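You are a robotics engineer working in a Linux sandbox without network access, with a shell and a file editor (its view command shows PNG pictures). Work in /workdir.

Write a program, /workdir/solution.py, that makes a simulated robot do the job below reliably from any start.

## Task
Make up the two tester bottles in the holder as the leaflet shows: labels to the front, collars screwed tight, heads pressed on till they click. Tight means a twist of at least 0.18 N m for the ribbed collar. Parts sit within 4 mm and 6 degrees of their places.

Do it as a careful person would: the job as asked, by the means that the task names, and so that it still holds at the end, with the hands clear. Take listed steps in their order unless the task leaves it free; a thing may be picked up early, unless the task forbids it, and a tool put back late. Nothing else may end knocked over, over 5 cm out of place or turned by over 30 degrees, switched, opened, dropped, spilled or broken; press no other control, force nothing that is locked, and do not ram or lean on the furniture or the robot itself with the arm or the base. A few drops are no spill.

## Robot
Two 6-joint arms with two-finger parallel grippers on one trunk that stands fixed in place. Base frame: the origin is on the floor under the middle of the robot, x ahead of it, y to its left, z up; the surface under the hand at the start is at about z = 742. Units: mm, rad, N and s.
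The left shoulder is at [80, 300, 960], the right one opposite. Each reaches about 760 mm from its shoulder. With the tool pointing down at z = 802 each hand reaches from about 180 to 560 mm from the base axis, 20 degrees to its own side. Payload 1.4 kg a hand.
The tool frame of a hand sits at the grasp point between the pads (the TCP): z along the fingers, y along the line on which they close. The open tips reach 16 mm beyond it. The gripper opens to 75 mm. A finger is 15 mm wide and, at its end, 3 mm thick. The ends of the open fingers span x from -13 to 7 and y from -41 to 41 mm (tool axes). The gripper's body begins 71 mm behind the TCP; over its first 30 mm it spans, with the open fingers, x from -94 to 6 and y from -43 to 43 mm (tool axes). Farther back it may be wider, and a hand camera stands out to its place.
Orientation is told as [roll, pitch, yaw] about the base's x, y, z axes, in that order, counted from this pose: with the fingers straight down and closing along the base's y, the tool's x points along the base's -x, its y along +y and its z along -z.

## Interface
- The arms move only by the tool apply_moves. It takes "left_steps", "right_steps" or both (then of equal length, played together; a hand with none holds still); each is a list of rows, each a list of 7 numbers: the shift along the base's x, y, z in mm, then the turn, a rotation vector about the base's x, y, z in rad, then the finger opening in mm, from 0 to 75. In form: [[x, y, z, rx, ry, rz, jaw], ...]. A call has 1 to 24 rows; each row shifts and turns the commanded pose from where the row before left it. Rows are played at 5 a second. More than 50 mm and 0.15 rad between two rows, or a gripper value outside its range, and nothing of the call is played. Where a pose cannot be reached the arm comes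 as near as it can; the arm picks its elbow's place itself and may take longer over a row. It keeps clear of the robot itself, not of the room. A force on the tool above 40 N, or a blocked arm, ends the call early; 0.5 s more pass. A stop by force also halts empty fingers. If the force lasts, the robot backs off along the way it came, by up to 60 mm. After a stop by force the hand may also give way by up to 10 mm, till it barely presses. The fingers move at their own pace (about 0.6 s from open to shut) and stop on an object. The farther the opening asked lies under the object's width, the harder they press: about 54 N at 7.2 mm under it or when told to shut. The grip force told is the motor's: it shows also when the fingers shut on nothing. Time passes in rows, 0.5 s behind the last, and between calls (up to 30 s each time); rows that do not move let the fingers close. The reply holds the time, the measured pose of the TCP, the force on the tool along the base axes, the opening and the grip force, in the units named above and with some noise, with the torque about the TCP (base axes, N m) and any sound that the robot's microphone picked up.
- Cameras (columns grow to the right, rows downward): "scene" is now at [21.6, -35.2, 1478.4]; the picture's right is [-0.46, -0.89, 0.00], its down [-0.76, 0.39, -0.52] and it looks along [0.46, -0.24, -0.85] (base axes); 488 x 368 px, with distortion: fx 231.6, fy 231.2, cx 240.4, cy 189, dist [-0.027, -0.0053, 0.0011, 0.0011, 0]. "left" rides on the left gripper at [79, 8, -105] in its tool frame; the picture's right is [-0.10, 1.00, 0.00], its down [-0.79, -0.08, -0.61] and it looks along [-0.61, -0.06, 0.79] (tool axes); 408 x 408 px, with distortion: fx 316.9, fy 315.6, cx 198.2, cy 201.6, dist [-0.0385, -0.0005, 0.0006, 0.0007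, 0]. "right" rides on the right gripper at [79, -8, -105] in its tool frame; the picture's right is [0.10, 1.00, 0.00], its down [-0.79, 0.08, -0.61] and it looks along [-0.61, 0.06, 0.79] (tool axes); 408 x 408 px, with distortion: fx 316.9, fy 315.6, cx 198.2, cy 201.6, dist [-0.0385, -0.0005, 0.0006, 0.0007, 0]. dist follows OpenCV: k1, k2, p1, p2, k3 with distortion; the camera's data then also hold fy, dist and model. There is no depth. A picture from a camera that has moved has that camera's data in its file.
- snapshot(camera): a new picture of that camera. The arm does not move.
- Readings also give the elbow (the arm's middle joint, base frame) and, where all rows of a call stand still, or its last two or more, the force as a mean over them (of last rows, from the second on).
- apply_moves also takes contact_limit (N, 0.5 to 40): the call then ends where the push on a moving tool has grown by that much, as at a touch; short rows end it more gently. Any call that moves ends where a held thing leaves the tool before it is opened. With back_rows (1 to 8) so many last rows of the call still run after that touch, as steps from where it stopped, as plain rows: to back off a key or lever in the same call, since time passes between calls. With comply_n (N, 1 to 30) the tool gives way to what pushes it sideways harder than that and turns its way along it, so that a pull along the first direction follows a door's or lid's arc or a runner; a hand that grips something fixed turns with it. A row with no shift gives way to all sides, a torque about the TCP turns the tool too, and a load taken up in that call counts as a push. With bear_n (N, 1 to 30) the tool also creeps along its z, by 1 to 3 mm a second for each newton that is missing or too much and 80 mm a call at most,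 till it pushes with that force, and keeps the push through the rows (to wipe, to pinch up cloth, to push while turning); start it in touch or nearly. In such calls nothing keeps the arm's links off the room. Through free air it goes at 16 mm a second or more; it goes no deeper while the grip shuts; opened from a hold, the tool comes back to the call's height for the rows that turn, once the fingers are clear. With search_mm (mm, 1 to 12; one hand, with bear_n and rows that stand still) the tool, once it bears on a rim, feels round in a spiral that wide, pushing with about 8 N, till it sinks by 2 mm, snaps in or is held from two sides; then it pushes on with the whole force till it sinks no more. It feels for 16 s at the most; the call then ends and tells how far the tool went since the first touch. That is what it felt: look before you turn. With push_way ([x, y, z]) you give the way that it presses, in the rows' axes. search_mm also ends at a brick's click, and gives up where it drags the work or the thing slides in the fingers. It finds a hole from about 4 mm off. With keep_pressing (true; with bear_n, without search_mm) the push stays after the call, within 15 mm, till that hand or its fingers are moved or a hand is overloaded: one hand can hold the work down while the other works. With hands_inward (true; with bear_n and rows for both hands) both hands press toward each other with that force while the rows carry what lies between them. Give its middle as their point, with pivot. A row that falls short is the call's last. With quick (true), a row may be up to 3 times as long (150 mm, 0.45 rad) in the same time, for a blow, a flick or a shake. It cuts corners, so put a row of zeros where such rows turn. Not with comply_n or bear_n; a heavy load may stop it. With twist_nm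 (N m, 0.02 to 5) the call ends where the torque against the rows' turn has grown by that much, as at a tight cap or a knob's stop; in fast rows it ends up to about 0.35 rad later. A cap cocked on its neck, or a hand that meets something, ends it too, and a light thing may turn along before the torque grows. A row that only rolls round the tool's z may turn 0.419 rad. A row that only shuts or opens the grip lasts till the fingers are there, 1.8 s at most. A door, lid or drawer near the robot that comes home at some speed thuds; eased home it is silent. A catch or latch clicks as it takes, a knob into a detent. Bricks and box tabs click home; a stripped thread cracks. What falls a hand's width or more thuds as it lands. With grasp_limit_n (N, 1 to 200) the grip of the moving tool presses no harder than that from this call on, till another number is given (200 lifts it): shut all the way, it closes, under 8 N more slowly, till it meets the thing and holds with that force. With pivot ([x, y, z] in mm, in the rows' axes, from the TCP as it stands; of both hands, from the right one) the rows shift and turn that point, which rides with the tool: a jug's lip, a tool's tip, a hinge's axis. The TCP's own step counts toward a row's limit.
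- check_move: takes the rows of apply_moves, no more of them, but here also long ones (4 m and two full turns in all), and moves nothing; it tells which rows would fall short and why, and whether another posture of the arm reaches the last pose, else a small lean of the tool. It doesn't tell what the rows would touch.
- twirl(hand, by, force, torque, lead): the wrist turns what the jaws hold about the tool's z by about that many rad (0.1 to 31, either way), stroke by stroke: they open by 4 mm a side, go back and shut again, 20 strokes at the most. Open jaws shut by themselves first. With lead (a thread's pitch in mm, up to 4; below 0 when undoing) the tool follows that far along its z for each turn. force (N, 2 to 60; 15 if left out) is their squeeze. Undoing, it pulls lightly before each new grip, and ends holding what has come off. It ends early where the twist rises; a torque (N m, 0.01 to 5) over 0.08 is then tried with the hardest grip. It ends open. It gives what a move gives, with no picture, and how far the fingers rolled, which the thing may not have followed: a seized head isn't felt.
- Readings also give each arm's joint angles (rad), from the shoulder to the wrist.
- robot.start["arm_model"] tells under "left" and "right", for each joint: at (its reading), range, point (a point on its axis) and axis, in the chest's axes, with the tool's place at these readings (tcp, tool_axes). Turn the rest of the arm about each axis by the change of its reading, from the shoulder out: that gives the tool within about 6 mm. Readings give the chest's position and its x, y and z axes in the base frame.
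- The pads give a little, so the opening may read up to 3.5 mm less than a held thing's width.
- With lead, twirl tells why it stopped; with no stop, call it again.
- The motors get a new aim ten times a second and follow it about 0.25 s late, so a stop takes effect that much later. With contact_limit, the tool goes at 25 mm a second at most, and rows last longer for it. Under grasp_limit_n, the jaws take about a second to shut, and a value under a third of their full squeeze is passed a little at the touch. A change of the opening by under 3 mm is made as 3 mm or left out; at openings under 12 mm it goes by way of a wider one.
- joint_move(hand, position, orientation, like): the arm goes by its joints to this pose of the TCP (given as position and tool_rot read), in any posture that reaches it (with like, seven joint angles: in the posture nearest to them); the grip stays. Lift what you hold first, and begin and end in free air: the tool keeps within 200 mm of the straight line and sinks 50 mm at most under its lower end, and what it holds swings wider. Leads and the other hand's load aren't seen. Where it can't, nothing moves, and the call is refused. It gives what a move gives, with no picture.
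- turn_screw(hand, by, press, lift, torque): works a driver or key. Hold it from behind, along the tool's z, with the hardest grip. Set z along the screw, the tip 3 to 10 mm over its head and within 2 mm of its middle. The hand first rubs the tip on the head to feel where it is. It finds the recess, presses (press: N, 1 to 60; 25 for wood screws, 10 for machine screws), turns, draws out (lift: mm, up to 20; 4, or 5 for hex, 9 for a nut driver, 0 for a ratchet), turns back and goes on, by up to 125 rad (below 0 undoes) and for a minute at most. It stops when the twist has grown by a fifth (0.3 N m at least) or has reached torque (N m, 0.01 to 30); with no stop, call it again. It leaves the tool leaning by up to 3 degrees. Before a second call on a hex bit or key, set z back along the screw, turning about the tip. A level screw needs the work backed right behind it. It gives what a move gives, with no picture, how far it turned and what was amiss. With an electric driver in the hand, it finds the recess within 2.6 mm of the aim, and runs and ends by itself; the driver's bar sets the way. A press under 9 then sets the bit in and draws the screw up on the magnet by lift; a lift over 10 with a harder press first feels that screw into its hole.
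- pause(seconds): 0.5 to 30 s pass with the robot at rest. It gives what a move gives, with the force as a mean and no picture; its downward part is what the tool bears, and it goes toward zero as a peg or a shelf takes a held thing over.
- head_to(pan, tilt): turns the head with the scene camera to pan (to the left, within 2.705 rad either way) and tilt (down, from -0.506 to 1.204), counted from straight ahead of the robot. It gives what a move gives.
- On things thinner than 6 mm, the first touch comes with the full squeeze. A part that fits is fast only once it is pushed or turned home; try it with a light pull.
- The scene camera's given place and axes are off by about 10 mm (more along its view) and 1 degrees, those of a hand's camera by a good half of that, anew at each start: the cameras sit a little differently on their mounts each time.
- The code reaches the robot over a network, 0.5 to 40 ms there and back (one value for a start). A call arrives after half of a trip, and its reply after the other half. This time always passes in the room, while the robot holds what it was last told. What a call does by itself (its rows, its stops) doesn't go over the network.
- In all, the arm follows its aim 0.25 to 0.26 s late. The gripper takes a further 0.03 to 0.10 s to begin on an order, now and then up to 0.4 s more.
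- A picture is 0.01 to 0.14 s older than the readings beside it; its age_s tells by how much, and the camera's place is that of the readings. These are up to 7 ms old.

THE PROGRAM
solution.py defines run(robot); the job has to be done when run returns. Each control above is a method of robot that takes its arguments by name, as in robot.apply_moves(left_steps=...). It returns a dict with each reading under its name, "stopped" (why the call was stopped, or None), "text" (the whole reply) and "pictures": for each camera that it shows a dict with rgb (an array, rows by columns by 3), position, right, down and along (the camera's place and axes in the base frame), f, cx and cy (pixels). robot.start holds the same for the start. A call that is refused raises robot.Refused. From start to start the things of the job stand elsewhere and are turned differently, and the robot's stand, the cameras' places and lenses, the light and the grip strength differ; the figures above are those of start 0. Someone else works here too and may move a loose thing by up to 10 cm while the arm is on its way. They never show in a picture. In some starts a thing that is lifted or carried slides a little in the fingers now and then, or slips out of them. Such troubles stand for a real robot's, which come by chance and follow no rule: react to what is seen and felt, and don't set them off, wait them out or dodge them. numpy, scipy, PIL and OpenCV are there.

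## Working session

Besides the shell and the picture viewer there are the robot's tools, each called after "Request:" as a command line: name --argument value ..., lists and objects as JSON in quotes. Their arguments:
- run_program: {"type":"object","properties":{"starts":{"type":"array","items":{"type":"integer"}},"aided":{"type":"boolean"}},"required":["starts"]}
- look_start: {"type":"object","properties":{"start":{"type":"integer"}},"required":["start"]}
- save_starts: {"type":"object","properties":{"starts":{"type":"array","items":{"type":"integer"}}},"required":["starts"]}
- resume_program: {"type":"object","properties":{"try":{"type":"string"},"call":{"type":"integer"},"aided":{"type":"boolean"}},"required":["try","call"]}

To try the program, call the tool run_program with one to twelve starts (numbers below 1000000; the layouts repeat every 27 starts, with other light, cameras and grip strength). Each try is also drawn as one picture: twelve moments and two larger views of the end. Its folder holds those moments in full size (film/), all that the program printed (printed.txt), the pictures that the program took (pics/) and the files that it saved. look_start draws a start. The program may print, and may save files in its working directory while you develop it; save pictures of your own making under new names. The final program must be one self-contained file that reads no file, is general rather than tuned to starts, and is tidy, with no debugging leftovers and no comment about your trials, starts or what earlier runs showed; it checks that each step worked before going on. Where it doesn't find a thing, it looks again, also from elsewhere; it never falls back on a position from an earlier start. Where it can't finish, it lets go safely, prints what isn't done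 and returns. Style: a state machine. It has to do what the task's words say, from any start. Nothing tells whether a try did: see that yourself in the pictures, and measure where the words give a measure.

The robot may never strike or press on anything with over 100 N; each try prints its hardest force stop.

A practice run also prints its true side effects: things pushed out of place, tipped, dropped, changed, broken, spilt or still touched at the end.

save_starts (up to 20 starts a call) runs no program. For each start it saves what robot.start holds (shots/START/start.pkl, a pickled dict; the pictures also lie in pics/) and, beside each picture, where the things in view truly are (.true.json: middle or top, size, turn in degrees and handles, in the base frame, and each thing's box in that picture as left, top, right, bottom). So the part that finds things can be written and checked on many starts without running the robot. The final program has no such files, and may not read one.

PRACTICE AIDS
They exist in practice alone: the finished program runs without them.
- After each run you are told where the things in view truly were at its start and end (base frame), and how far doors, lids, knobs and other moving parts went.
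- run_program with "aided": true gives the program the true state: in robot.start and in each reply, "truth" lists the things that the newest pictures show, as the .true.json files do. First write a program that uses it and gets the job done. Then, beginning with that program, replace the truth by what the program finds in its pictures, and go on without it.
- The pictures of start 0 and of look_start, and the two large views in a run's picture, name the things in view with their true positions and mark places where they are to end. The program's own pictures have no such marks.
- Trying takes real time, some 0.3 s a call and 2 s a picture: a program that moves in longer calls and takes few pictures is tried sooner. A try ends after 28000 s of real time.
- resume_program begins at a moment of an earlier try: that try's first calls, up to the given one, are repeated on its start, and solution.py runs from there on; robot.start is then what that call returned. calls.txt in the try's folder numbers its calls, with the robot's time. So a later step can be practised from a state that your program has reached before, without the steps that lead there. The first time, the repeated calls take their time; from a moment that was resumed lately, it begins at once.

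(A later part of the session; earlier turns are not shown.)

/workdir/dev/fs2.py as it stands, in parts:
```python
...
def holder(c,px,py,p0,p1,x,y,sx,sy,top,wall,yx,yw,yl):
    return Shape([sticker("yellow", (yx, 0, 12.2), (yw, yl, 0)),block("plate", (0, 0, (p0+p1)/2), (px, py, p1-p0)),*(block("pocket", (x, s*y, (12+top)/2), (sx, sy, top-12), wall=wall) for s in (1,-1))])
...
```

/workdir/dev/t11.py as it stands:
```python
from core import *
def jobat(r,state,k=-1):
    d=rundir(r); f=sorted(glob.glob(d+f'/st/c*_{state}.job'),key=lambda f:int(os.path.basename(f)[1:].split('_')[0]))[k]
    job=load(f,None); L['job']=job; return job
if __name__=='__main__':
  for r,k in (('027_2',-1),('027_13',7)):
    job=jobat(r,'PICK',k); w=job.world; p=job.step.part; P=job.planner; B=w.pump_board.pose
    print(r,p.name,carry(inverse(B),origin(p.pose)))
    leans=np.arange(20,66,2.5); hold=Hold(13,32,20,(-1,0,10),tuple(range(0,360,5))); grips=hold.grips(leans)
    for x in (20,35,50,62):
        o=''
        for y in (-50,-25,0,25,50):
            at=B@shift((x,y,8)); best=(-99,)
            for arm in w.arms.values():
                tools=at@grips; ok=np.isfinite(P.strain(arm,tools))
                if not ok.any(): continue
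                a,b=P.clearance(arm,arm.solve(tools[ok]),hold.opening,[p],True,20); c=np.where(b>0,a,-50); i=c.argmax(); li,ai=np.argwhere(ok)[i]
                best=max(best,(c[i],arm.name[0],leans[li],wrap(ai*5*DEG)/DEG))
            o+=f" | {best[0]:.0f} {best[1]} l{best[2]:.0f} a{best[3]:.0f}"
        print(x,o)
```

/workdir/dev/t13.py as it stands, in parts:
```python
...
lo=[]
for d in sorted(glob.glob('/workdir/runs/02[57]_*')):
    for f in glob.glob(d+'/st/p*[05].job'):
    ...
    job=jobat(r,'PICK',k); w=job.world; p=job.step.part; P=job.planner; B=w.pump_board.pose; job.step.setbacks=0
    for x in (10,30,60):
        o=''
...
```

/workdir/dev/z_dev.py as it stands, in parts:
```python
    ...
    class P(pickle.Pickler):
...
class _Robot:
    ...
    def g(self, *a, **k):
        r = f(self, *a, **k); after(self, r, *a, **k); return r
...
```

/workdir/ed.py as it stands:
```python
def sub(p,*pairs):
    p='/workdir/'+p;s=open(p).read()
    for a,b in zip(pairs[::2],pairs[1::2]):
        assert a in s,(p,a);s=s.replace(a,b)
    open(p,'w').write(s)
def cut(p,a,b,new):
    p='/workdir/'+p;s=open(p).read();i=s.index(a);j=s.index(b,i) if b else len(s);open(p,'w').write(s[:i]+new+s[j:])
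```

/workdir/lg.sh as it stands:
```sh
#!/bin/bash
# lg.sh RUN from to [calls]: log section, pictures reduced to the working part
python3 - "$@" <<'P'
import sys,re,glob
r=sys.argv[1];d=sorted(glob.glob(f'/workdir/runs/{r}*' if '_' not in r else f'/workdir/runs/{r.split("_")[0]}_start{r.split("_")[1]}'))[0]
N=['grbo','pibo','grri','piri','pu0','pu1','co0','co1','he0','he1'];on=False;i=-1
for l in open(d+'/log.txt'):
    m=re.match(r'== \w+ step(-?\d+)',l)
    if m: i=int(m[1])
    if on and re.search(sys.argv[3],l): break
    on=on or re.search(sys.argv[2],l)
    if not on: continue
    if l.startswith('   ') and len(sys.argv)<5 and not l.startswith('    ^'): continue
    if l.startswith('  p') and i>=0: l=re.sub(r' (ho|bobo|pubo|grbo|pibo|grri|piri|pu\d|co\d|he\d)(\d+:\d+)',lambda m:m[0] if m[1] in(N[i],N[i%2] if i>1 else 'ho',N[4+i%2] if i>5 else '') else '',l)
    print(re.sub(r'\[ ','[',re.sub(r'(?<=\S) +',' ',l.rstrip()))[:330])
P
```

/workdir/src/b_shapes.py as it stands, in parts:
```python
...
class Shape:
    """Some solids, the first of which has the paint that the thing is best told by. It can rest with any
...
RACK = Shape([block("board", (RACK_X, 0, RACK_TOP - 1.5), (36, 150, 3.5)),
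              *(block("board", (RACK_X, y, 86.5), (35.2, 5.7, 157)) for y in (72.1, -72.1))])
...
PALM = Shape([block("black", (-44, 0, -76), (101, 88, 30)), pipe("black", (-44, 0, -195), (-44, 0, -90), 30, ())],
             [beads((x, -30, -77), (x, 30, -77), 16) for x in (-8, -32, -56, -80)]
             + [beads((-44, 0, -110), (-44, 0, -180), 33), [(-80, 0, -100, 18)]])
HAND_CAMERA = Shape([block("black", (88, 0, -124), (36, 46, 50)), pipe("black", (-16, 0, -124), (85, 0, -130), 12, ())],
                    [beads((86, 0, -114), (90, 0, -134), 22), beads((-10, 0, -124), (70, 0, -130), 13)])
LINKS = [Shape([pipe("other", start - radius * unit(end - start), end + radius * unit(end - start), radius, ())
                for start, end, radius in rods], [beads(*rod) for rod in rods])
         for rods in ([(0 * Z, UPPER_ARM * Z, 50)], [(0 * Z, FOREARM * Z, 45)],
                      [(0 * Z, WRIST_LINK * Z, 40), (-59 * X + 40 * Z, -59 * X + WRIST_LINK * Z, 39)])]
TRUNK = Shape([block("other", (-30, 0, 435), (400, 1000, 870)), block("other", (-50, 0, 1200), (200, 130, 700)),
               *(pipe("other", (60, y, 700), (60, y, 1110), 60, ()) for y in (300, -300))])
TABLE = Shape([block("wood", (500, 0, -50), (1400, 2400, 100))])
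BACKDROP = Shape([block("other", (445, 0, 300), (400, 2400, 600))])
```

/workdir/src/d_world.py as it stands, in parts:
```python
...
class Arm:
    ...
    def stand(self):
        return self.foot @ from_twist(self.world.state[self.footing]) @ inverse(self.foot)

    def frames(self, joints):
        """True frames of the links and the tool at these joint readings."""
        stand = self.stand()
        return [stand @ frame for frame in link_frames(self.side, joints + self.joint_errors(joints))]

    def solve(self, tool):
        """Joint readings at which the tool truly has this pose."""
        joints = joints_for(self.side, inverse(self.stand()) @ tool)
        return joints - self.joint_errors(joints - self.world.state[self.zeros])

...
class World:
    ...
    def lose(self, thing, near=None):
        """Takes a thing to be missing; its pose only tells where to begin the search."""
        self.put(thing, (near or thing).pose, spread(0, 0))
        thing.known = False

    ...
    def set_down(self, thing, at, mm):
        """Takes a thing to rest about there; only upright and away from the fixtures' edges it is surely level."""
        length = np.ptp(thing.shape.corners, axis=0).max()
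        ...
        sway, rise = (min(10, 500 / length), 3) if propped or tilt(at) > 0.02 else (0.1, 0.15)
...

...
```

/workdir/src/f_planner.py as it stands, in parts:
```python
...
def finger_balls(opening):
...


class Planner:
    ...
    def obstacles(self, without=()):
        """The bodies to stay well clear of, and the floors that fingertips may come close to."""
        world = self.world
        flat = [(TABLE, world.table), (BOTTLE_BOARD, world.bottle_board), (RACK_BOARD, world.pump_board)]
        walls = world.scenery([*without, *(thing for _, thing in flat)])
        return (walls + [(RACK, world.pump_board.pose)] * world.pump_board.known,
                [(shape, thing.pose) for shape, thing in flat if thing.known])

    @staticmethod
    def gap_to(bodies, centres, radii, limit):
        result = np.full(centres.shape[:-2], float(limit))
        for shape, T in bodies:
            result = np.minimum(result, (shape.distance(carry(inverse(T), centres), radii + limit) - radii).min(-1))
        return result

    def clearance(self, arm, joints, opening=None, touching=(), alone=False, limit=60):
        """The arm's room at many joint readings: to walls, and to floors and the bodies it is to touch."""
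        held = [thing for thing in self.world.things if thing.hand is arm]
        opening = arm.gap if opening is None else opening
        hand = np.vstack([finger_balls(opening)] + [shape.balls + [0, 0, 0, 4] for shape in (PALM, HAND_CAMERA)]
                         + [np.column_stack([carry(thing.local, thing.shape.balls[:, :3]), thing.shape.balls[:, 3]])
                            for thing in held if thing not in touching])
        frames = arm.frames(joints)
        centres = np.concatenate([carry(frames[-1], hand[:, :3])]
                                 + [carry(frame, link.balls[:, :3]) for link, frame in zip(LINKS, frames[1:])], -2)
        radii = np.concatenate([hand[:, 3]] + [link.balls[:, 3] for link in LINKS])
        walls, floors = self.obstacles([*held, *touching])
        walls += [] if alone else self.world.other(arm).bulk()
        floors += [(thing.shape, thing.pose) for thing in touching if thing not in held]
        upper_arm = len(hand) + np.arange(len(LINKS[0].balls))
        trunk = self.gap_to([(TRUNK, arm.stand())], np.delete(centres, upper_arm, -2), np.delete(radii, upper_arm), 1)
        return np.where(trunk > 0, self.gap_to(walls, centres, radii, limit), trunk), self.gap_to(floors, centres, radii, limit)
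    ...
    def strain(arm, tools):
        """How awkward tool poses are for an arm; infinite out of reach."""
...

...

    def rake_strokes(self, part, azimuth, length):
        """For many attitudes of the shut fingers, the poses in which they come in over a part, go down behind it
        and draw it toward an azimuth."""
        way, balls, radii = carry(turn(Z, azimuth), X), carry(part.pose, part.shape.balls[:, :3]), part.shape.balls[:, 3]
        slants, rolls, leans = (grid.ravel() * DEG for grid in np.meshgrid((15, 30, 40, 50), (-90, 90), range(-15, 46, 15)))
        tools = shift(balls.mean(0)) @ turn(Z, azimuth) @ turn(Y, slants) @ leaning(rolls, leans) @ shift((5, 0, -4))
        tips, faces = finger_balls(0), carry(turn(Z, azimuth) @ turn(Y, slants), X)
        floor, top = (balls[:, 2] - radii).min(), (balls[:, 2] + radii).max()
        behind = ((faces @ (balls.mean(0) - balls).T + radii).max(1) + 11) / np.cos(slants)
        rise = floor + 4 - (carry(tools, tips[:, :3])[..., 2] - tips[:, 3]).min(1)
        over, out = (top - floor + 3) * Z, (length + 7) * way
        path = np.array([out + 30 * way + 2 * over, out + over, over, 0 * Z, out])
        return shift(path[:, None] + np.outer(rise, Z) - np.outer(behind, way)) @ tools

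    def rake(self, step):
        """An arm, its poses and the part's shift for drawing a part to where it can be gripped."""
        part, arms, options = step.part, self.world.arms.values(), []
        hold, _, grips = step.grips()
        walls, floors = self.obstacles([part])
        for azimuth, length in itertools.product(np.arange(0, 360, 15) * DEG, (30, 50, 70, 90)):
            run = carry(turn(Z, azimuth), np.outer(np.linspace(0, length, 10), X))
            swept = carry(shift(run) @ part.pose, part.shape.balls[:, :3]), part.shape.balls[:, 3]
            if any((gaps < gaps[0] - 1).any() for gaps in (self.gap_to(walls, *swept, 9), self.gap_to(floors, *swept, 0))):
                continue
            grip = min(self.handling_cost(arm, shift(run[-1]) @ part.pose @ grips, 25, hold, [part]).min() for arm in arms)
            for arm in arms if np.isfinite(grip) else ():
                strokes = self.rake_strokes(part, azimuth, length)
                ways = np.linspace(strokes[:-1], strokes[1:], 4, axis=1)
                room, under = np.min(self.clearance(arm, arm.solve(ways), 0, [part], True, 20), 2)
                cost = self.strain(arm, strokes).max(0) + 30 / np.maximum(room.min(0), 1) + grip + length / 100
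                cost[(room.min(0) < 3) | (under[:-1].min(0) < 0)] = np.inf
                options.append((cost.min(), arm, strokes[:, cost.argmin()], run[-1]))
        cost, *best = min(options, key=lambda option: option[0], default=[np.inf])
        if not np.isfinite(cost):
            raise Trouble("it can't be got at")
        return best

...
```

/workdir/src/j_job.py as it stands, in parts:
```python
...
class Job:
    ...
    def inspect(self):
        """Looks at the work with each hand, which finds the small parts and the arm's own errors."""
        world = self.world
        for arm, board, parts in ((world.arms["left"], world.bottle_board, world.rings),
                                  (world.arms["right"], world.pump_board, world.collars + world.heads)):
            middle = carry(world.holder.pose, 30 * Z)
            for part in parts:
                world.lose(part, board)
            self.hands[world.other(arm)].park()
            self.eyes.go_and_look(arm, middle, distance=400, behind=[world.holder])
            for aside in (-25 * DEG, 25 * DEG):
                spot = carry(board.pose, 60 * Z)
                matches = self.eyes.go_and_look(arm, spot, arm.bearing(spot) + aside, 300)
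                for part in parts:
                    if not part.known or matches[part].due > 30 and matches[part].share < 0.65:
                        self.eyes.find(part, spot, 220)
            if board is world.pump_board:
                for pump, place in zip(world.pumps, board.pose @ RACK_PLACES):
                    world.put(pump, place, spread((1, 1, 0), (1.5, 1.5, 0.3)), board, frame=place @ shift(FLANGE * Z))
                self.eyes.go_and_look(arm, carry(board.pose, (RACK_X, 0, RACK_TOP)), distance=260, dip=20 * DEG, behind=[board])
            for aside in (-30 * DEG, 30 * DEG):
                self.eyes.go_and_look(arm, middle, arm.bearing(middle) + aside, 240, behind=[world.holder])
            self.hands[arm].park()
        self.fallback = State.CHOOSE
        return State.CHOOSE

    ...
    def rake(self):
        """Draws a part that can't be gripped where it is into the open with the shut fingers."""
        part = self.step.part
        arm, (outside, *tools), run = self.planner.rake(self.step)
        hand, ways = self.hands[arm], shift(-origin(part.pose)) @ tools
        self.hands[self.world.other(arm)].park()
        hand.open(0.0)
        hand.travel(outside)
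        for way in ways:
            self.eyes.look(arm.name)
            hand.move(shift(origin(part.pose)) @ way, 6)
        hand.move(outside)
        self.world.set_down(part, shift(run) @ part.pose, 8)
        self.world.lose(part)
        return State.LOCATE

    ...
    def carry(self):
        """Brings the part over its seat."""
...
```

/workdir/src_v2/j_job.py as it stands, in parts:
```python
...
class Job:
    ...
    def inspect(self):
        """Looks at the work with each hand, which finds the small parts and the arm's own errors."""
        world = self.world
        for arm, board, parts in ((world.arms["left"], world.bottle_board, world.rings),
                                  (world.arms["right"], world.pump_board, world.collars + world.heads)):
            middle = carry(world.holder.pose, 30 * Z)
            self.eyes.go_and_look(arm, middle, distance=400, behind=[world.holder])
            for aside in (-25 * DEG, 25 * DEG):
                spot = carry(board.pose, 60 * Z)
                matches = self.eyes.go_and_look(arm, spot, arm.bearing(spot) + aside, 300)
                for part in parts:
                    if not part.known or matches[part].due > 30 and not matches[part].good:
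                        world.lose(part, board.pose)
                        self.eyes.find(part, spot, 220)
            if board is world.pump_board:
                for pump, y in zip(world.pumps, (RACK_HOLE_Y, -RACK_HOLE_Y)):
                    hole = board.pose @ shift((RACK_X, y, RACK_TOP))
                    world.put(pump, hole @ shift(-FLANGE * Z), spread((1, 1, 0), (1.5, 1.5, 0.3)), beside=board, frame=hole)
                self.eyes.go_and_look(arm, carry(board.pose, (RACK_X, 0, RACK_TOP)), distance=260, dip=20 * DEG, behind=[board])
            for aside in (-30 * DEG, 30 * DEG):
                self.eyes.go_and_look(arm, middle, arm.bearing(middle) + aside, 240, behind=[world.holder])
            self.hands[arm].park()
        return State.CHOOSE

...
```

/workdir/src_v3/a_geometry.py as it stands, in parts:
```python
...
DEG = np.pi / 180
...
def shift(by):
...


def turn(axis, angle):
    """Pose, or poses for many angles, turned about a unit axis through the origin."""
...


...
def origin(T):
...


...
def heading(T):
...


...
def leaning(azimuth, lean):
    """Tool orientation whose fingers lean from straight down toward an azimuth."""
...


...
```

```bash
cd /workdir/dev && cat > t14.py <<'E'
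from t11 import *
def limiting(job,arm,T,opening,skip):
    fr=arm.frames(arm.solve(T)); P=job.planner; w=job.world
    groups={'fing':(fr[-1],finger_balls(opening)),'palm':(fr[-1],PALM.balls+[0,0,0,4]),'cam':(fr[-1],HAND_CAMERA.balls+[0,0,0,4]),'fore':(fr[2],LINKS[1].balls),'link':(fr[3],LINKS[2].balls)}
    obs=[(short(t),(t.shape,t.pose)) for t in w.things[1:] if t.known and t not in skip and t is not w.pump_board]+[('bar',(Shape(RACK.solids[:1]),w.pump_board.pose)),('post',(Shape(RACK.solids[1:]),w.pump_board.pose)),('trunk',(TRUNK,arm.stand())),('back',(BACKDROP,w.holder.pose))]
    return min((round(float(P.gap_to([b],carry(F,bl[:,:3]),bl[:,3],40))),g,n) for g,(F,bl) in groups.items() for n,b in obs)
if __name__=='__main__':
    job=jobat('027_2','PICK',-1); w=job.world; p=job.step.part; P=job.planner; B=w.pump_board.pose; arm=w.arms['right']
    w.set_down(p,B@shift((55,25,8)),1)
    S=P.rake_strokes(p,heading(B)+np.pi,50)
    N=np.array([g.ravel() for g in np.meshgrid((15, 30, 40, 50), (-90, 90), range(-15, 46, 15))]).T
    for i,n in enumerate(N):
        if n[0]<40: continue
        print(n,round(P.strain(arm,S[:,i]).max(),1),*[limiting(job,arm,S[k,i],0,[p]) for k in (2,3,4)],P.clearance(arm,arm.solve(S[:4,i]),0,[p],True,20)[1].min().round())
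E
python3 t14.py | tr -d "',"
```

```text
[ 40 -90 -15] 0.5 (-23 palm post) (-23 palm post) (-2 link pu1) 2.0
[ 40 -90   0] 0.6 (-24 palm post) (-24 palm post) (6 fing post) 3.0
[ 40 -90  15] 0.7 (-18 palm post) (-18 palm post) (12 palm post) 3.0
[ 40 -90  30] 0.8 (-16 cam post) (-17 link bar) (12 cam post) 4.0
[ 40 -90  45] 1.3 (-18 cam post) (-38 link bar) (2 link bar) 4.0
[ 50 -90 -15] 0.6 (-23 palm post) (-23 palm post) (-2 fing post) 1.0
[ 50 -90   0] 0.7 (-19 palm post) (-19 palm post) (5 fing post) 1.0
[ 50 -90  15] 0.8 (-18 palm post) (-18 palm post) (14 fing post) 1.0
[ 50 -90  30] 1.0 (-12 cam post) (-17 link bar) (12 cam post) 2.0
[ 50 -90  45] 1.3 (-26 link bar) (-35 link post) (14 palm he0) 2.0
[ 40  90 -15] 0.7 (-23 palm post) (-31 link bar) (-9 palm post) 2.0
[40 90  0] 0.7 (-10 palm bar) (-16 link bar) (6 palm post) 3.0
[40 90 15] 0.9 (-12 palm bar) (-13 link bar) (-1 cam pibo) 3.0
[40 90 30] 1.9 (-16 palm post) (-23 link bar) (-24 cam pibo) 4.0
[40 90 45] inf (-28 palm post) (-28 palm post) (-13 cam ho) 4.0
[ 50  90 -15] 0.8 (-23 palm post) (-26 link bar) (-13 palm he0) 1.0
[50 90  0] 0.9 (-8 link bar) (-13 link bar) (2 palm he0) 1.0
[50 90 15] 1.0 (-5 link bar) (-11 link bar) (0 cam pibo) 1.0
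[50 90 30] 1.7 (-14 palm post) (-20 link bar) (-25 cam pibo) 2.0
[50 90 45] inf (-20 palm post) (-20 palm post) (-12 cam ho) 3.0
```

```bash
cd /workdir && python3 - <<'E'
from ed import *
sub('src/b_shapes.py',"(60, y, 1110)","(60, y, 1090)")
cut('src/f_planner.py',"    def rake_strokes","    def rake(self",'''    @staticmethod
    def rake_strokes(part, azimuth, length):
        """For many attitudes of the shut fingers, the poses in which they come in over a part, dip behind its far
        edge and draw it toward an azimuth."""
        way, corners = carry(turn(Z, azimuth), X), carry(part.pose, part.shape.corners)
        slants, rolls, leans = (grid.ravel() * DEG for grid in np.meshgrid((25, 40, 50, 57), (-90, 90), range(-10, 51, 10)))
        faces, tips = turn(Z, azimuth) @ turn(Y, slants), finger_balls(0)
        tools = shift(corners.mean(0)) @ faces @ leaning(rolls, leans) @ shift((3, 0, -8))
        lowest = (carry(tools, tips[:, :3])[..., 2] - tips[:, 3]).min(1)
        tools = shift(np.outer(corners[:, 2].max() - 7 - lowest, Z)) @ tools
        behind = (7 - np.einsum("nci,ni->nc", corners - origin(tools)[:, None], faces[:, :3, 0]).min(1)) / np.cos(slants)
        over, out = 12 * Z, (length + 5) * way
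        path = np.array([out + 30 * way + 4 * over, out + over, over, 0 * Z, out])
        return shift(path[:, None] - np.outer(behind, way)) @ tools

''')
sub('src/f_planner.py',"(30, 50, 70, 90))","(25, 40, 55, 70))")
sub('dev/t13.py',"glob.glob('/workdir/runs/02[57]_*')","[]","(10,30,60)","(25,45,58)")
E
cd dev; time python3 t13.py
```

```text
0 []
25  | r to[  0. -43.] t50 c11 22s | r to[0. 2.] t53 c17 34s | r to[ 0. 27.] t56 c15 33s | r to[ 0. 52.] t41 c9 31s
45  | r to[  5. -41.] t57 c11 21s | r to[5. 4.] t62 c12 29s | r to[ 5. 29.] t70 c8 26s | r to[ 6. 43.] t50 c6 20s
58  | r to[  3. -40.] t57 c10 19s | r to[3. 5.] t62 c13 24s | r to[ 3. 30.] t65 c5 24s | NONE
25  | r to[  0. -41.] t50 c7 18s | r to[ 0. -2.] t53 c10 28s | r to[-29.  34.] t53 c10 30s | r to[-29.  59.] t41 c7 28s
45  | r to[  6. -38.] t50 c6 18s | r to[  7. -14.] t56 c7 24s | r to[ 5. 21.] t51 c8 23s | r to[-10.  45.] t50 c6 21s
58  | NONE | r to[  6. -19.] t56 c5 21s | r to[6. 6.] t53 c6 21s | NONE
real	9m30.122s
user	9m24.424s
sys	0m4.026s
```

```bash
cd /workdir && python3 - <<'E'
from ed import *
sub('src/d_world.py',"(near or thing).pose","thing.pose if near is None else near")
sub('src/j_job.py',"world.lose(part, board)","world.lose(part, board.pose)",
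'''        self.world.set_down(part, shift(run) @ part.pose, 8)
        self.world.lose(part)
''','''        self.world.lose(part, shift(run) @ part.pose)
''')
E
./mk.sh && rm -rf src_v3 && cp -r src src_v3
```

```text
(no output)
```

Request:
run_program --starts '[2,9,11,19,20,22,25,26,0,1,4,6]' --aided true

```text
start 2: the program ran to its end; ended at 877 s after 608 calls; force stops 0; side effects: none; picture: runs/029_start2/film.png
truly, at the start (base frame, mm): green bottle middle [524.0, 74.0, 826.0], turned -97.0 degrees; green neck ring middle [427.0, 152.0, 752.0], turned -75.0 degrees; pump middle [465.0, -324.0, 851.0], turned -100.0 degrees; pink bottle middle [558.0, 203.0, 826.0], turned -174.0 degrees; pink neck ring middle [410.0, 77.0, 752.0], turned -163.0 degrees; pump middle [453.0, -393.0, 851.0], turned -100.0 degrees; ribbed collar middle [386.0, -266.0, 756.0], turned -100.0 degrees; pump head middle [375.0, -382.0, 755.0], turned 78.0 degrees; ribbed collar middle [377.0, -318.0, 756.0], turned -100.0 degrees; pump head middle [346.0, -414.0, 757.0], turned -100.0 degrees; pump board middle [412.0, -350.0, 822.0], turned -100.0 degrees; bottle holder middle [427.0, -94.0, 764.0], turned -100.0 degrees; bottle board middle [490.0, 129.0, 742.0], turned -97.0 degrees
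truly, at the end (base frame, mm): green bottle middle [440.0, -45.0, 830.0], turned -100.0 degrees; green neck ring middle [439.0, -45.0, 884.0], turned -87.0 degrees; pump middle [441.0, -45.0, 855.0], turned -65.0 degrees; pink bottle middle [422.0, -144.0, 830.0], turned -101.0 degrees; pink neck ring middle [421.0, -144.0, 884.0], turned -173.0 degrees; pump middle [423.0, -144.0, 855.0], turned -78.0 degrees; ribbed collar middle [422.0, -144.0, 905.0], turned -99.0 degrees; pump head middle [428.0, -42.0, 949.0], turned -102.0 degrees; ribbed collar middle [440.0, -45.0, 905.0], turned -127.0 degrees; pump head middle [410.0, -141.0, 949.0], turned -103.0 degrees; pump board middle [409.0, -354.0, 822.0], turned -99.0 degrees; teal t-shirt middle [591.0, -595.0, 766.0], its own corners (two of the hem, then the upper outer ends) [[650.0, -624.0, 740.0], [637.0, -533.0, 740.0], [612.0, -501.0, 739.0], [620.0, -683.0, 739.0]], the middle of its top edge [497.0, -556.0, 740.0], 20% lying open
head for the green bottle: the fingers missed it
Both testers are made up.

start 9: the program ran to its end; ended at 731 s after 535 calls; force stops 0; side effects: none; picture: runs/029_start9/film.png
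truly, at the start (base frame, mm): green bottle middle [527.0, 227.0, 832.0], turned 18.0 degrees; green neck ring middle [493.0, 358.0, 758.0], turned -84.0 degrees; pump middle [537.0, -184.0, 857.0], turned -92.0 degrees; pink bottle middle [551.0, 331.0, 832.0], turned -92.0 degrees; pink neck ring middle [616.0, 202.0, 750.0], turned -133.0 degrees; pump middle [534.0, -254.0, 857.0], turned -92.0 degrees; ribbed collar middle [471.0, -129.0, 762.0], turned -159.0 degrees; pump head middle [434.0, -238.0, 763.0], turned -92.0 degrees; ribbed collar middle [449.0, -189.0, 762.0], turned -92.0 degrees; pump head middle [432.0, -288.0, 763.0], turned -92.0 degrees; bottle board middle [509.0, 283.0, 748.0], turned -92.0 degrees; pump board middle [488.0, -217.0, 828.0], turned -92.0 degrees
truly, at the end (base frame, mm): green bottle middle [475.0, 90.0, 836.0], turned -92.0 degrees; green neck ring middle [474.0, 90.0, 890.0], turned -86.0 degrees; pump middle [475.0, 89.0, 861.0], turned -64.0 degrees; pink bottle middle [471.0, -11.0, 836.0], turned -93.0 degrees; pink neck ring middle [469.0, -11.0, 890.0], turned -162.0 degrees; pump middle [471.0, -10.0, 861.0], turned -61.0 degrees; ribbed collar middle [475.0, 90.0, 911.0], turned -175.0 degrees; pump head middle [462.0, 90.0, 956.0], turned -95.0 degrees; ribbed collar middle [471.0, -11.0, 911.0], turned -87.0 degrees; pump head middle [458.0, -10.0, 956.0], turned -94.0 degrees
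green ring for the green bottle: it is not where it was
Both testers are made up.

start 11: the program ran to its end; ended at 798 s after 552 calls; force stops 0; side effects: none; picture: runs/029_start11/film.png
truly, at the start (base frame, mm): green bottle middle [486.0, 157.0, 821.0], turned 48.0 degrees; pump middle [555.0, -241.0, 845.0], turned -84.0 degrees; pink bottle middle [473.0, 233.0, 821.0], turned -21.0 degrees; pink neck ring middle [392.0, 145.0, 747.0], turned -30.0 degrees; pump middle [563.0, -310.0, 845.0], turned -84.0 degrees; ribbed collar middle [464.0, -207.0, 751.0], turned -84.0 degrees; pump head middle [461.0, -310.0, 752.0], turned -84.0 degrees; ribbed collar middle [469.0, -259.0, 751.0], turned -84.0 degrees; pump head middle [505.0, -354.0, 752.0], turned 61.0 degrees; bottle board middle [450.0, 231.0, 737.0], turned -84.0 degrees; pump board middle [511.0, -280.0, 817.0], turned -84.0 degrees; orange towel middle [644.0, 447.0, 759.0], its own corners [[703.0, 334.0, 734.0], [599.0, 451.0, 736.0], [681.0, 491.0, 770.0], [687.0, 373.0, 775.0]], 17% lying open
truly, at the end (base frame, mm): green bottle middle [455.0, 20.0, 825.0], turned -84.0 degrees; green neck ring middle [454.0, 20.0, 879.0], turned -48.0 degrees; pump middle [455.0, 20.0, 849.0], turned -50.0 degrees; pink bottle middle [465.0, -79.0, 825.0], turned -84.0 degrees; pink neck ring middle [464.0, -79.0, 879.0], turned -76.0 degrees; pump middle [466.0, -79.0, 849.0], turned -51.0 degrees; ribbed collar middle [465.0, -79.0, 900.0], turned -78.0 degrees; pump head middle [442.0, 20.0, 944.0], turned -87.0 degrees; ribbed collar middle [455.0, 20.0, 900.0], turned -151.0 degrees; pump head middle [452.0, -80.0, 944.0], turned -86.0 degrees
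green bottle for the holder: it is not where it was
Both testers are made up.

start 19: the program ran to its end; ended at 746 s after 532 calls; force stops 0; side effects: none; picture: runs/029_start19/film.png
truly, at the start (base frame, mm): green bottle middle [556.0, 198.0, 830.0], turned -176.0 degrees; green neck ring middle [630.0, 236.0, 748.0], turned -33.0 degrees; pump middle [624.0, -190.0, 855.0], turned -84.0 degrees; pink bottle middle [549.0, 349.0, 830.0], turned 33.0 degrees; pink neck ring middle [436.0, 238.0, 756.0], turned 25.0 degrees; pump middle [632.0, -259.0, 855.0], turned -84.0 degrees; ribbed collar middle [532.0, -156.0, 760.0], turned -84.0 degrees; pump head middle [530.0, -259.0, 761.0], turned -84.0 degrees; ribbed collar middle [537.0, -208.0, 760.0], turned -84.0 degrees; pump head middle [543.0, -313.0, 761.0], turned 59.0 degrees; bottle board middle [505.0, 266.0, 746.0], turned -79.0 degrees
truly, at the end (base frame, mm): green bottle middle [517.0, 68.0, 834.0], turned -82.0 degrees; green neck ring middle [516.0, 69.0, 888.0], turned -48.0 degrees; pump middle [518.0, 69.0, 859.0], turned -59.0 degrees; pink bottle middle [531.0, -30.0, 834.0], turned -82.0 degrees; pink neck ring middle [530.0, -30.0, 888.0], turned 16.0 degrees; pump middle [531.0, -30.0, 859.0], turned -59.0 degrees; ribbed collar middle [531.0, -30.0, 909.0], turned -92.0 degrees; pump head middle [505.0, 67.0, 953.0], turned -84.0 degrees; ribbed collar middle [517.0, 68.0, 909.0], turned -125.0 degrees; pump head middle [519.0, -32.0, 953.0], turned -82.0 degrees
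Both testers are made up.

start 20: the program ran to its end; ended at 801 s after 593 calls; force stops 0; side effects: none; picture: runs/029_start20/film.png
truly, at the start (base frame, mm): green bottle middle [544.0, 141.0, 828.0], turned -131.0 degrees; green neck ring middle [455.0, 270.0, 754.0], turned -120.0 degrees; pump middle [477.0, -270.0, 853.0], turned -100.0 degrees; pink bottle middle [575.0, 247.0, 828.0], turned -159.0 degrees; pink neck ring middle [429.0, 165.0, 754.0], turned -174.0 degrees; pump middle [465.0, -339.0, 853.0], turned -100.0 degrees; ribbed collar middle [398.0, -212.0, 758.0], turned -100.0 degrees; pump head middle [367.0, -310.0, 759.0], turned -100.0 degrees; ribbed collar middle [389.0, -263.0, 758.0], turned -100.0 degrees; pump head middle [358.0, -360.0, 759.0], turned -100.0 degrees; pump board middle [424.0, -296.0, 824.0], turned -100.0 degrees; bottle board middle [513.0, 209.0, 744.0], turned -97.0 degrees; bottle holder middle [440.0, -40.0, 766.0], turned -100.0 degrees
truly, at the end (base frame, mm): green bottle middle [453.0, 8.0, 832.0], turned -101.0 degrees; green neck ring middle [453.0, 7.0, 886.0], turned -176.0 degrees; pump middle [454.0, 8.0, 857.0], turned -92.0 degrees; pink bottle middle [436.0, -90.0, 832.0], turned -101.0 degrees; pink neck ring middle [435.0, -90.0, 886.0], turned 162.0 degrees; pump middle [436.0, -90.0, 857.0], turned -49.0 degrees; ribbed collar middle [453.0, 8.0, 907.0], turned -87.0 degrees; pump head middle [441.0, 11.0, 951.0], turned -103.0 degrees; ribbed collar middle [436.0, -90.0, 907.0], turned -95.0 degrees; pump head middle [424.0, -87.0, 951.0], turned -103.0 degrees; pump board middle [424.0, -297.0, 824.0], turned -100.0 degrees
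Both testers are made up.

start 22: the program ran to its end; ended at 858 s after 594 calls; force stops 0; side effects: none; picture: runs/029_start22/film.png
truly, at the start (base frame, mm): green bottle middle [564.0, 50.0, 830.0], turned 164.0 degrees; green neck ring middle [482.0, 172.0, 754.0], turned 70.0 degrees; pump middle [500.0, -355.0, 855.0], turned -103.0 degrees; pink bottle middle [587.0, 137.0, 830.0], turned 137.0 degrees; pink neck ring middle [480.0, 114.0, 756.0], turned 163.0 degrees; pump middle [485.0, -423.0, 855.0], turned -103.0 degrees; ribbed collar middle [426.0, -260.0, 758.0], turned -138.0 degrees; pump head middle [389.0, -390.0, 761.0], turned -103.0 degrees; ribbed collar middle [412.0, -344.0, 760.0], turned -103.0 degrees; pump head middle [378.0, -439.0, 761.0], turned -103.0 degrees; pump board middle [446.0, -378.0, 826.0], turned -103.0 degrees; bottle holder middle [473.0, -123.0, 768.0], turned -103.0 degrees; bottle board middle [556.0, 109.0, 746.0], turned -103.0 degrees
truly, at the end (base frame, mm): green bottle middle [488.0, -76.0, 834.0], turned -103.0 degrees; green neck ring middle [487.0, -76.0, 888.0], turned 77.0 degrees; pump middle [489.0, -75.0, 859.0], turned -50.0 degrees; pink bottle middle [466.0, -173.0, 834.0], turned -103.0 degrees; pink neck ring middle [465.0, -173.0, 888.0], turned 122.0 degrees; pump middle [466.0, -173.0, 859.0], turned -76.0 degrees; ribbed collar middle [488.0, -76.0, 909.0], turned 177.0 degrees; pump head middle [476.0, -72.0, 953.0], turned -105.0 degrees; ribbed collar middle [466.0, -173.0, 909.0], turned -28.0 degrees; pump head middle [453.0, -170.0, 953.0], turned -105.0 degrees; pump board middle [446.0, -378.0, 826.0], turned -103.0 degrees
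Both testers are made up.

start 25: the program ran to its end; ended at 833 s after 593 calls; force stops 0; side effects: none; picture: runs/029_start25/film.png
truly, at the start (base frame, mm): green bottle middle [534.0, 226.0, 832.0], turned 3.0 degrees; green neck ring middle [501.0, 359.0, 758.0], turned 104.0 degrees; pump middle [594.0, -184.0, 856.0], turned -89.0 degrees; pink bottle middle [560.0, 326.0, 832.0], turned -97.0 degrees; pink neck ring middle [454.0, 241.0, 758.0], turned 26.0 degrees; pump middle [595.0, -254.0, 856.0], turned -89.0 degrees; ribbed collar middle [505.0, -142.0, 762.0], turned -89.0 degrees; pump head middle [494.0, -244.0, 763.0], turned -89.0 degrees; ribbed collar middle [506.0, -194.0, 762.0], turned -89.0 degrees; pump head middle [494.0, -294.0, 763.0], turned -89.0 degrees; pump board middle [546.0, -219.0, 828.0], turned -89.0 degrees; bottle holder middle [513.0, 35.0, 770.0], turned -89.0 degrees; teal t-shirt middle [769.0, -425.0, 771.0], its own corners (two of the hem, then the upper outer ends) [[832.0, -443.0, 745.0], [803.0, -356.0, 745.0], [772.0, -329.0, 745.0], [814.0, -507.0, 745.0]], the middle of its top edge [669.0, -406.0, 745.0], 20% lying open; bottle board middle [514.0, 281.0, 748.0], turned -97.0 degrees
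truly, at the end (base frame, mm): green bottle middle [517.0, 85.0, 836.0], turned -89.0 degrees; green neck ring middle [516.0, 85.0, 890.0], turned 53.0 degrees; pump middle [517.0, 85.0, 860.0], turned -41.0 degrees; pink bottle middle [518.0, -15.0, 836.0], turned -90.0 degrees; pink neck ring middle [517.0, -14.0, 890.0], turned -4.0 degrees; pump middle [518.0, -15.0, 860.0], turned -59.0 degrees; ribbed collar middle [518.0, -15.0, 911.0], turned -99.0 degrees; pump head middle [504.0, 85.0, 955.0], turned -92.0 degrees; ribbed collar middle [517.0, 85.0, 911.0], turned -127.0 degrees; pump head middle [505.0, -15.0, 955.0], turned -92.0 degrees
Both testers are made up.

start 26: the program ran to its end; ended at 943 s after 668 calls; force stops 0; side effects: none; picture: runs/029_start26/film.png
truly, at the start (base frame, mm): green bottle middle [552.0, 47.0, 838.0], turned -104.0 degrees; green neck ring middle [444.0, 165.0, 760.0], turned 83.0 degrees; pump middle [459.0, -357.0, 862.0], turned -104.0 degrees; pink bottle middle [581.0, 157.0, 838.0], turned -33.0 degrees; pink neck ring middle [458.0, 94.0, 764.0], turned -171.0 degrees; pump middle [442.0, -425.0, 862.0], turned -104.0 degrees; ribbed collar middle [369.0, -274.0, 768.0], turned 1.0 degrees; pump head middle [346.0, -390.0, 769.0], turned -104.0 degrees; ribbed collar middle [371.0, -345.0, 768.0], turned -104.0 degrees; pump head middle [332.0, -460.0, 769.0], turned 61.0 degrees; bottle board middle [525.0, 105.0, 754.0], turned -104.0 degrees; pump board middle [404.0, -380.0, 834.0], turned -104.0 degrees; teal t-shirt middle [566.0, -636.0, 777.0], its own corners (two of the hem, then the upper outer ends) [[623.0, -669.0, 751.0], [616.0, -577.0, 751.0], [594.0, -544.0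, 751.0], [589.0, -727.0, 751.0]], the middle of its top edge [475.0, -591.0, 751.0], 20% lying open; orange towel middle [776.0, 259.0, 776.0], its own corners [[793.0, 132.0, 751.0], [735.0, 278.0, 753.0], [826.0, 288.0, 787.0], [792.0, 175.0, 792.0]], 17% lying open; bottle holder middle [437.0, -125.0, 776.0], turned -104.0 degrees
truly, at the end (base frame, mm): green bottle middle [453.0, -78.0, 842.0], turned -104.0 degrees; green neck ring middle [453.0, -78.0, 896.0], turned 60.0 degrees; pump middle [453.0, -78.0, 866.0], turned -67.0 degrees; pink bottle middle [429.0, -175.0, 842.0], turned -105.0 degrees; pink neck ring middle [430.0, -175.0, 896.0], turned 148.0 degrees; pump middle [430.0, -174.0, 866.0], turned -38.0 degrees; ribbed collar middle [453.0, -78.0, 917.0], turned 8.0 degrees; pump head middle [417.0, -171.0, 960.0], turned -106.0 degrees; ribbed collar middle [429.0, -175.0, 917.0], turned -23.0 degrees; pump head middle [441.0, -75.0, 961.0], turned -105.0 degrees; pump board middle [404.0, -380.0, 834.0], turned -104.0 degrees; teal t-shirt middle [566.0, -636.0, 777.0], its own corners (two of the hem, then the upper outer ends) [[623.0, -669.0, 751.0], [616.0, -577.0, 751.0], [594.0, -544.0, 751.0], [589.0, -727.0, 751.0]], the middle of its top edge [475.0, -591.0, 751.0], 20% lying open
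head for the green bottle: its nozzle points another way than it seemed
head for the green bottle: its nozzle points another way than it seemed
head for the green bottle: its nozzle points another way than it seemed
Both testers are made up.

start 0: the program ran to its end; ended at 887 s after 614 calls; force stops 0; side effects: none; picture: runs/029_start0/film.png
truly, at the start (base frame, mm): green bottle middle [530.0, -23.0, 830.0], turned 27.0 degrees; green neck ring middle [397.0, 76.0, 753.0], turned -99.0 degrees; pump middle [417.0, -440.0, 855.0], turned -104.0 degrees; pink bottle middle [531.0, 63.0, 830.0], turned -104.0 degrees; pink neck ring middle [371.0, -28.0, 753.0], turned 112.0 degrees; pump middle [400.0, -508.0, 855.0], turned -104.0 degrees; ribbed collar middle [342.0, -377.0, 760.0], turned -104.0 degrees; pump head middle [305.0, -473.0, 761.0], turned -104.0 degrees; ribbed collar middle [329.0, -428.0, 760.0], turned -104.0 degrees; pump head middle [293.0, -522.0, 761.0], turned -104.0 degrees; bottle holder middle [393.0, -207.0, 768.0], turned -104.0 degrees; pump board middle [362.0, -462.0, 826.0], turned -104.0 degrees; bottle board middle [480.0, 23.0, 746.0], turned -104.0 degrees
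truly, at the end (base frame, mm): green bottle middle [410.0, -160.0, 834.0], turned -105.0 degrees; green neck ring middle [410.0, -160.0, 888.0], turned -102.0 degrees; pump middle [411.0, -160.0, 859.0], turned -62.0 degrees; pink bottle middle [386.0, -258.0, 834.0], turned -104.0 degrees; pink neck ring middle [385.0, -258.0, 888.0], turned 16.0 degrees; pump middle [386.0, -257.0, 859.0], turned -55.0 degrees; ribbed collar middle [410.0, -160.0, 909.0], turned -39.0 degrees; pump head middle [398.0, -157.0, 953.0], turned -106.0 degrees; ribbed collar middle [386.0, -258.0, 909.0], turned -36.0 degrees; pump head middle [286.0, -520.0, 761.0], turned -104.0 degrees; bottle holder middle [393.0, -207.0, 768.0], turned -104.0 degrees; bottle board middle [480.0, 23.0, 746.0], turned -104.0 degrees; tester leaflet middle [705.0, -311.0, 875.0], turned -100.0 degrees; pump board middle [356.0, -461.0, 826.0], turned -105.0 degrees
green bottle for the holder: it is not where it was
green bottle for the holder: the right arm is at the end of its reach
green bottle for the holder: no free way for the left arm
pink ring for the pink bottle: it is not where it was
head for the green bottle: the right arm is at the end of its reach
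head for the green bottle: the right arm is at the end of its reach
head for the green bottle: the right arm is at the end of its reach
head for the green bottle: the right arm is at the end of its reach
head for the green bottle: the right arm is at the end of its reach
head for the green bottle: the right arm is at the end of its reach
head for the green bottle: the right arm is at the end of its reach
head for the green bottle: the right arm is at the end of its reach
head for the green bottle: the right arm is at the end of its reach
Not done: head for the green bottle; head for the pink bottle

start 1: the program ran to its end; ended at 834 s after 631 calls; force stops 0; side effects: none; picture: runs/029_start1/film.png
truly, at the start (base frame, mm): green bottle middle [578.0, 166.0, 835.0], turned -107.0 degrees; green neck ring middle [472.0, 256.0, 759.0], turned -87.0 degrees; pump middle [498.0, -234.0, 860.0], turned -102.0 degrees; pink bottle middle [608.0, 261.0, 835.0], turned -107.0 degrees; pink neck ring middle [524.0, 217.0, 761.0], turned 19.0 degrees; pump middle [483.0, -303.0, 860.0], turned -102.0 degrees; ribbed collar middle [426.0, -142.0, 763.0], turned -21.0 degrees; pump head middle [387.0, -271.0, 766.0], turned -102.0 degrees; ribbed collar middle [410.0, -225.0, 765.0], turned -102.0 degrees; pump head middle [376.0, -320.0, 766.0], turned -102.0 degrees; bottle board middle [555.0, 225.0, 751.0], turned -107.0 degrees; pump board middle [443.0, -259.0, 831.0], turned -102.0 degrees; bottle holder middle [467.0, -3.0, 773.0], turned -102.0 degrees
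truly, at the end (base frame, mm): green bottle middle [481.0, 44.0, 839.0], turned -102.0 degrees; green neck ring middle [481.0, 45.0, 893.0], turned -115.0 degrees; pump middle [481.0, 44.0, 864.0], turned -73.0 degrees; pink bottle middle [461.0, -54.0, 839.0], turned -102.0 degrees; pink neck ring middle [460.0, -53.0, 893.0], turned -6.0 degrees; pump middle [460.0, -53.0, 864.0], turned -55.0 degrees; ribbed collar middle [481.0, 44.0, 914.0], turned -75.0 degrees; pump head middle [468.0, 47.0, 958.0], turned -101.0 degrees; ribbed collar middle [461.0, -54.0, 914.0], turned -93.0 degrees; pump head middle [448.0, -50.0, 958.0], turned -104.0 degrees; pump board middle [443.0, -258.0, 831.0], turned -102.0 degrees
Both testers are made up.

start 4: the program ran to its end; ended at 723 s after 510 calls; force stops 0; side effects: none; picture: runs/029_start4/film.png
truly, at the start (base frame, mm): green bottle middle [517.0, 232.0, 830.0], turned -98.0 degrees; green neck ring middle [593.0, 375.0, 748.0], turned -10.0 degrees; pump middle [508.0, -159.0, 854.0], turned -92.0 degrees; pink bottle middle [504.0, 359.0, 830.0], turned -87.0 degrees; pink neck ring middle [447.0, 383.0, 756.0], turned -13.0 degrees; pump middle [505.0, -229.0, 854.0], turned -92.0 degrees; ribbed collar middle [441.0, -89.0, 760.0], turned -141.0 degrees; pump head middle [405.0, -215.0, 761.0], turned -92.0 degrees; ribbed collar middle [419.0, -165.0, 760.0], turned -92.0 degrees; pump head middle [403.0, -265.0, 761.0], turned -92.0 degrees; pump board middle [458.0, -193.0, 826.0], turned -92.0 degrees; teal t-shirt middle [671.0, -410.0, 769.0], its own corners (two of the hem, then the upper outer ends) [[733.0, -430.0, 743.0], [707.0, -342.0, 743.0], [678.0,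 -314.0, 743.0], [712.0, -493.0, 743.0]], the middle of its top edge [572.0, -385.0, 743.0], 20% lying open; bottle holder middle [438.0, 63.0, 768.0], turned -92.0 degrees; bottle board middle [467.0, 307.0, 746.0], turned -87.0 degrees
truly, at the end (base frame, mm): green bottle middle [444.0, 114.0, 834.0], turned -92.0 degrees; green neck ring middle [444.0, 114.0, 888.0], turned -42.0 degrees; pump middle [444.0, 114.0, 858.0], turned -62.0 degrees; pink bottle middle [441.0, 13.0, 834.0], turned -92.0 degrees; pink neck ring middle [440.0, 13.0, 888.0], turned -29.0 degrees; pump middle [441.0, 13.0, 858.0], turned -41.0 degrees; ribbed collar middle [444.0, 114.0, 909.0], turned -161.0 degrees; pump head middle [431.0, 115.0, 953.0], turned -94.0 degrees; ribbed collar middle [441.0, 13.0, 909.0], turned -84.0 degrees; pump head middle [428.0, 14.0, 953.0], turned -94.0 degrees; bottle board middle [467.0, 307.0, 746.0], turned -87.0 degrees
Both testers are made up.

start 6: the program ran to its end; ended at 776 s after 583 calls; force stops 0; side effects: none; picture: runs/029_start6/film.png
truly, at the start (base frame, mm): green bottle middle [579.0, 113.0, 833.0], turned -106.0 degrees; green neck ring middle [489.0, 258.0, 757.0], turned 74.0 degrees; pump middle [502.0, -283.0, 858.0], turned -104.0 degrees; pink bottle middle [606.0, 209.0, 833.0], turned -106.0 degrees; pink neck ring middle [546.0, 184.0, 759.0], turned -108.0 degrees; pump middle [485.0, -351.0, 858.0], turned -104.0 degrees; ribbed collar middle [415.0, -222.0, 763.0], turned 71.0 degrees; pump head middle [390.0, -317.0, 764.0], turned -104.0 degrees; ribbed collar middle [414.0, -271.0, 763.0], turned -104.0 degrees; pump head middle [378.0, -365.0, 764.0], turned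 -104.0 degrees; pump board middle [447.0, -306.0, 829.0], turned -104.0 degrees; bottle board middle [554.0, 172.0, 749.0], turned -106.0 degrees
truly, at the end (base frame, mm): green bottle middle [495.0, -3.0, 837.0], turned -104.0 degrees; green neck ring middle [495.0, -2.0, 891.0], turned 81.0 degrees; pump middle [496.0, -4.0, 862.0], turned -87.0 degrees; pink bottle middle [471.0, -101.0, 837.0], turned -104.0 degrees; pink neck ring middle [470.0, -102.0, 891.0], turned -177.0 degrees; pump middle [472.0, -102.0, 862.0], turned -51.0 degrees; ribbed collar middle [495.0, -3.0, 912.0], turned 67.0 degrees; pump head middle [483.0, -1.0, 956.0], turned -106.0 degrees; ribbed collar middle [471.0, -101.0, 912.0], turned -139.0 degrees; pump head middle [459.0, -98.0, 956.0], turned -107.0 degrees; pump board middle [447.0, -306.0, 829.0], turned -104.0 degrees
Both testers are made up.
```

```bash
cd /workdir/dev && python3 moved.py 029 2>&1 | head; cd ..; ./lg.sh 029_0 '== CHOOSE step0' '== CARRY' | cut -c1-170 | head -30; echo; ./lg.sh 029_0 '== PICK step8' 'zzz' | cut -c1-170 | head -22
```

```text
/029_start0 97 ('PICK', 3) pink neck ring [371.0, -28.0, 753.0] 15 -> [363.0, 24.0, 748.0] 0
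/029_start0 230 ('LOCATE', 8) pump head [305.0, -473.0, 761.0] 0 -> [297.0, -470.0, 760.0] 15
/029_start0 230 ('LOCATE', 8) pump head [293.0, -522.0, 761.0] 0 -> [286.0, -520.0, 761.0] 0
/029_start0 230 ('LOCATE', 8) pump board [362.0, -462.0, 826.0] 0 -> [356.0, -461.0, 826.0] 0
/029_start2 194 ('LOCATE', 8) pump head [375.0, -382.0, 755.0] 19 -> [369.0, -380.0, 757.0] 0
/029_start2 203 ('LOCATE', 8) pump head [369.0, -380.0, 757.0] 0 -> [363.0, -378.0, 755.0] 19
/029_start9 48 ('PICK', 2) green neck ring [493.0, 358.0, 758.0] 0 -> [499.0, 284.0, 758.0] 0
== CHOOSE step0 green bottle call36 cpu23
  p17 s ho263:75 grbo41:85 T[6. -1.9 -5.9] T[4.1 -3.8 1.7]
== PICK step0 green bottle call37 cpu23
  p18 r grbo309:51 T[6.1 -2. -6.5] T[4.2 -3.8 1.1]
!! Trouble it is not where it was
== RECOVER step0 green bottle call40 cpu24
== CHOOSE step0 green bottle call43 cpu24
  p19 s ho263:75
== LOCATE step0 green bottle call44 cpu24
  p20 r ho87:91
  p20 r grbo194:92 T[3.3 -2.3 0.4] T[4.4 -3.7 0.3]
  p20 r grbo191:92 T[3.6 -2.9 0.3] T[4.4 -3.8 0.3]
  p20 r grbo170:50 T[-17.8 -4. 0.6] T[4.2 -3.8 0.5]
  p20 r grbo189:92 T[3.6 -2.8 0.3] T[4.9 -3.7 0.2]
  p20 r grbo243:59 T[27.5 14.6 -49.3] T[4.5 -4.2 0.5]
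  p20 r grbo157:49 T[-0.4 -3.8 0.6] T[4.2 -3.8 0.5]
  p20 r grbo167:48 T[-7.7 -20.5 0.6] T[4.2 -3.8 0.5]
  p20 r grbo194:91 T[-0. -3.9 0.8] T[1.3 -5.2 0.7]
  p20 r grbo191:92 T[0.6 -4. 0.7] T[1.8 -4.9 0.6]
  p20 r grbo174:81 T[15.4 3.9 -7.3] T[5.6 -3.1 0.5]
  find grbo True [533.5 -25.5 750.4] h-62 t0 ([530.0, -23.0, 830.0], 27.0, 0)
== PICK step0 green bottle call47 cpu26
  p21 r grbo293:66 T[4.1 -2. 0.4] T[4.4 -3.6 0.4]
  p22 r grbo327:71 T[4.3 -1.9 0.4] T[4.4 -3.6 0.4]
  p23 r grbo363:71 T[4.4 -1.9 0.4] T[4.4 -3.6 0.4]
== CHOOSE step0 green bottle call56 cpu27
  p24 s ho230:76 grbo26:68 inhand[-0.9 0.2 4.5] a[-38.4 -0.1] T[1.4 -2.3 -0.7] T[4.4 -3.5 0.5]

== PICK step8 head call550 cpu106
== RAKE step8 head call550 cpu109
  p226 r he096:90 T[3.9 -3.8 10.8] T[3.7 -2.9 11.2]
  p227 r he0111:90 T[3.9 -3.8 10.8] T[3.7 -2.9 11.2]
  p228 r he0125:89 T[3.9 -3.8 10.8] T[3.7 -2.9 11.3]
  p229 r he0130:87 T[4. -3.7 10.8] T[3.8 -2.9 11.3]
== LOCATE step8 head call561 cpu120
  p230 r
  p230 r he077:61 T[4.8 -0.3 10.8]/15 T[3.9 -2.8 11.2]
  p230 r he079:25 T[-127. 26.3 4.2]/15 T[3.9 -2.8 11.2]
  p230 r he077:89 T[9. -5.2 11.1]/15 T[3.6 -2.9 11.2]
  p230 r he058:55 T[115.3 -17. 9.1] T[3.9 -2.8 11.2]
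  p230 r he072:62 T[10.4 -7.2 11.1]/15 T[3.6 -2.9 10.9]
  p230 r he074:20 T[-126.7 24.1 2. ]/15 T[3.9 -2.8 11.2]
  p230 r he071:36 T[99.1 -10.5 11.2] T[3.9 -2.8 11.2]
  p230 r he075:75 T[9.2 -5.1 12.2]/15 T[3.9 -2.8 11.2]
  p230 r he064:36 T[100.4 -4.9 11.2] T[3.9 -2.8 11.2]
  p230 r he073:46 T[99. -11.6 9. ] T[3.9 -2.8 11.2]
  p230 r he033:52 T[106.8 -14.7 11.1] T[3.9 -2.8 11.2]
  p230 r he057:41 T[102. -24.8 9. ] T[3.9 -2.8 11.2]
  find he0 True [318.7 -478.9 761.2] h-17 t0 ([297.0, -470.0, 760.0], -105.0, 15)
== PICK step8 head call564 cpu123
```

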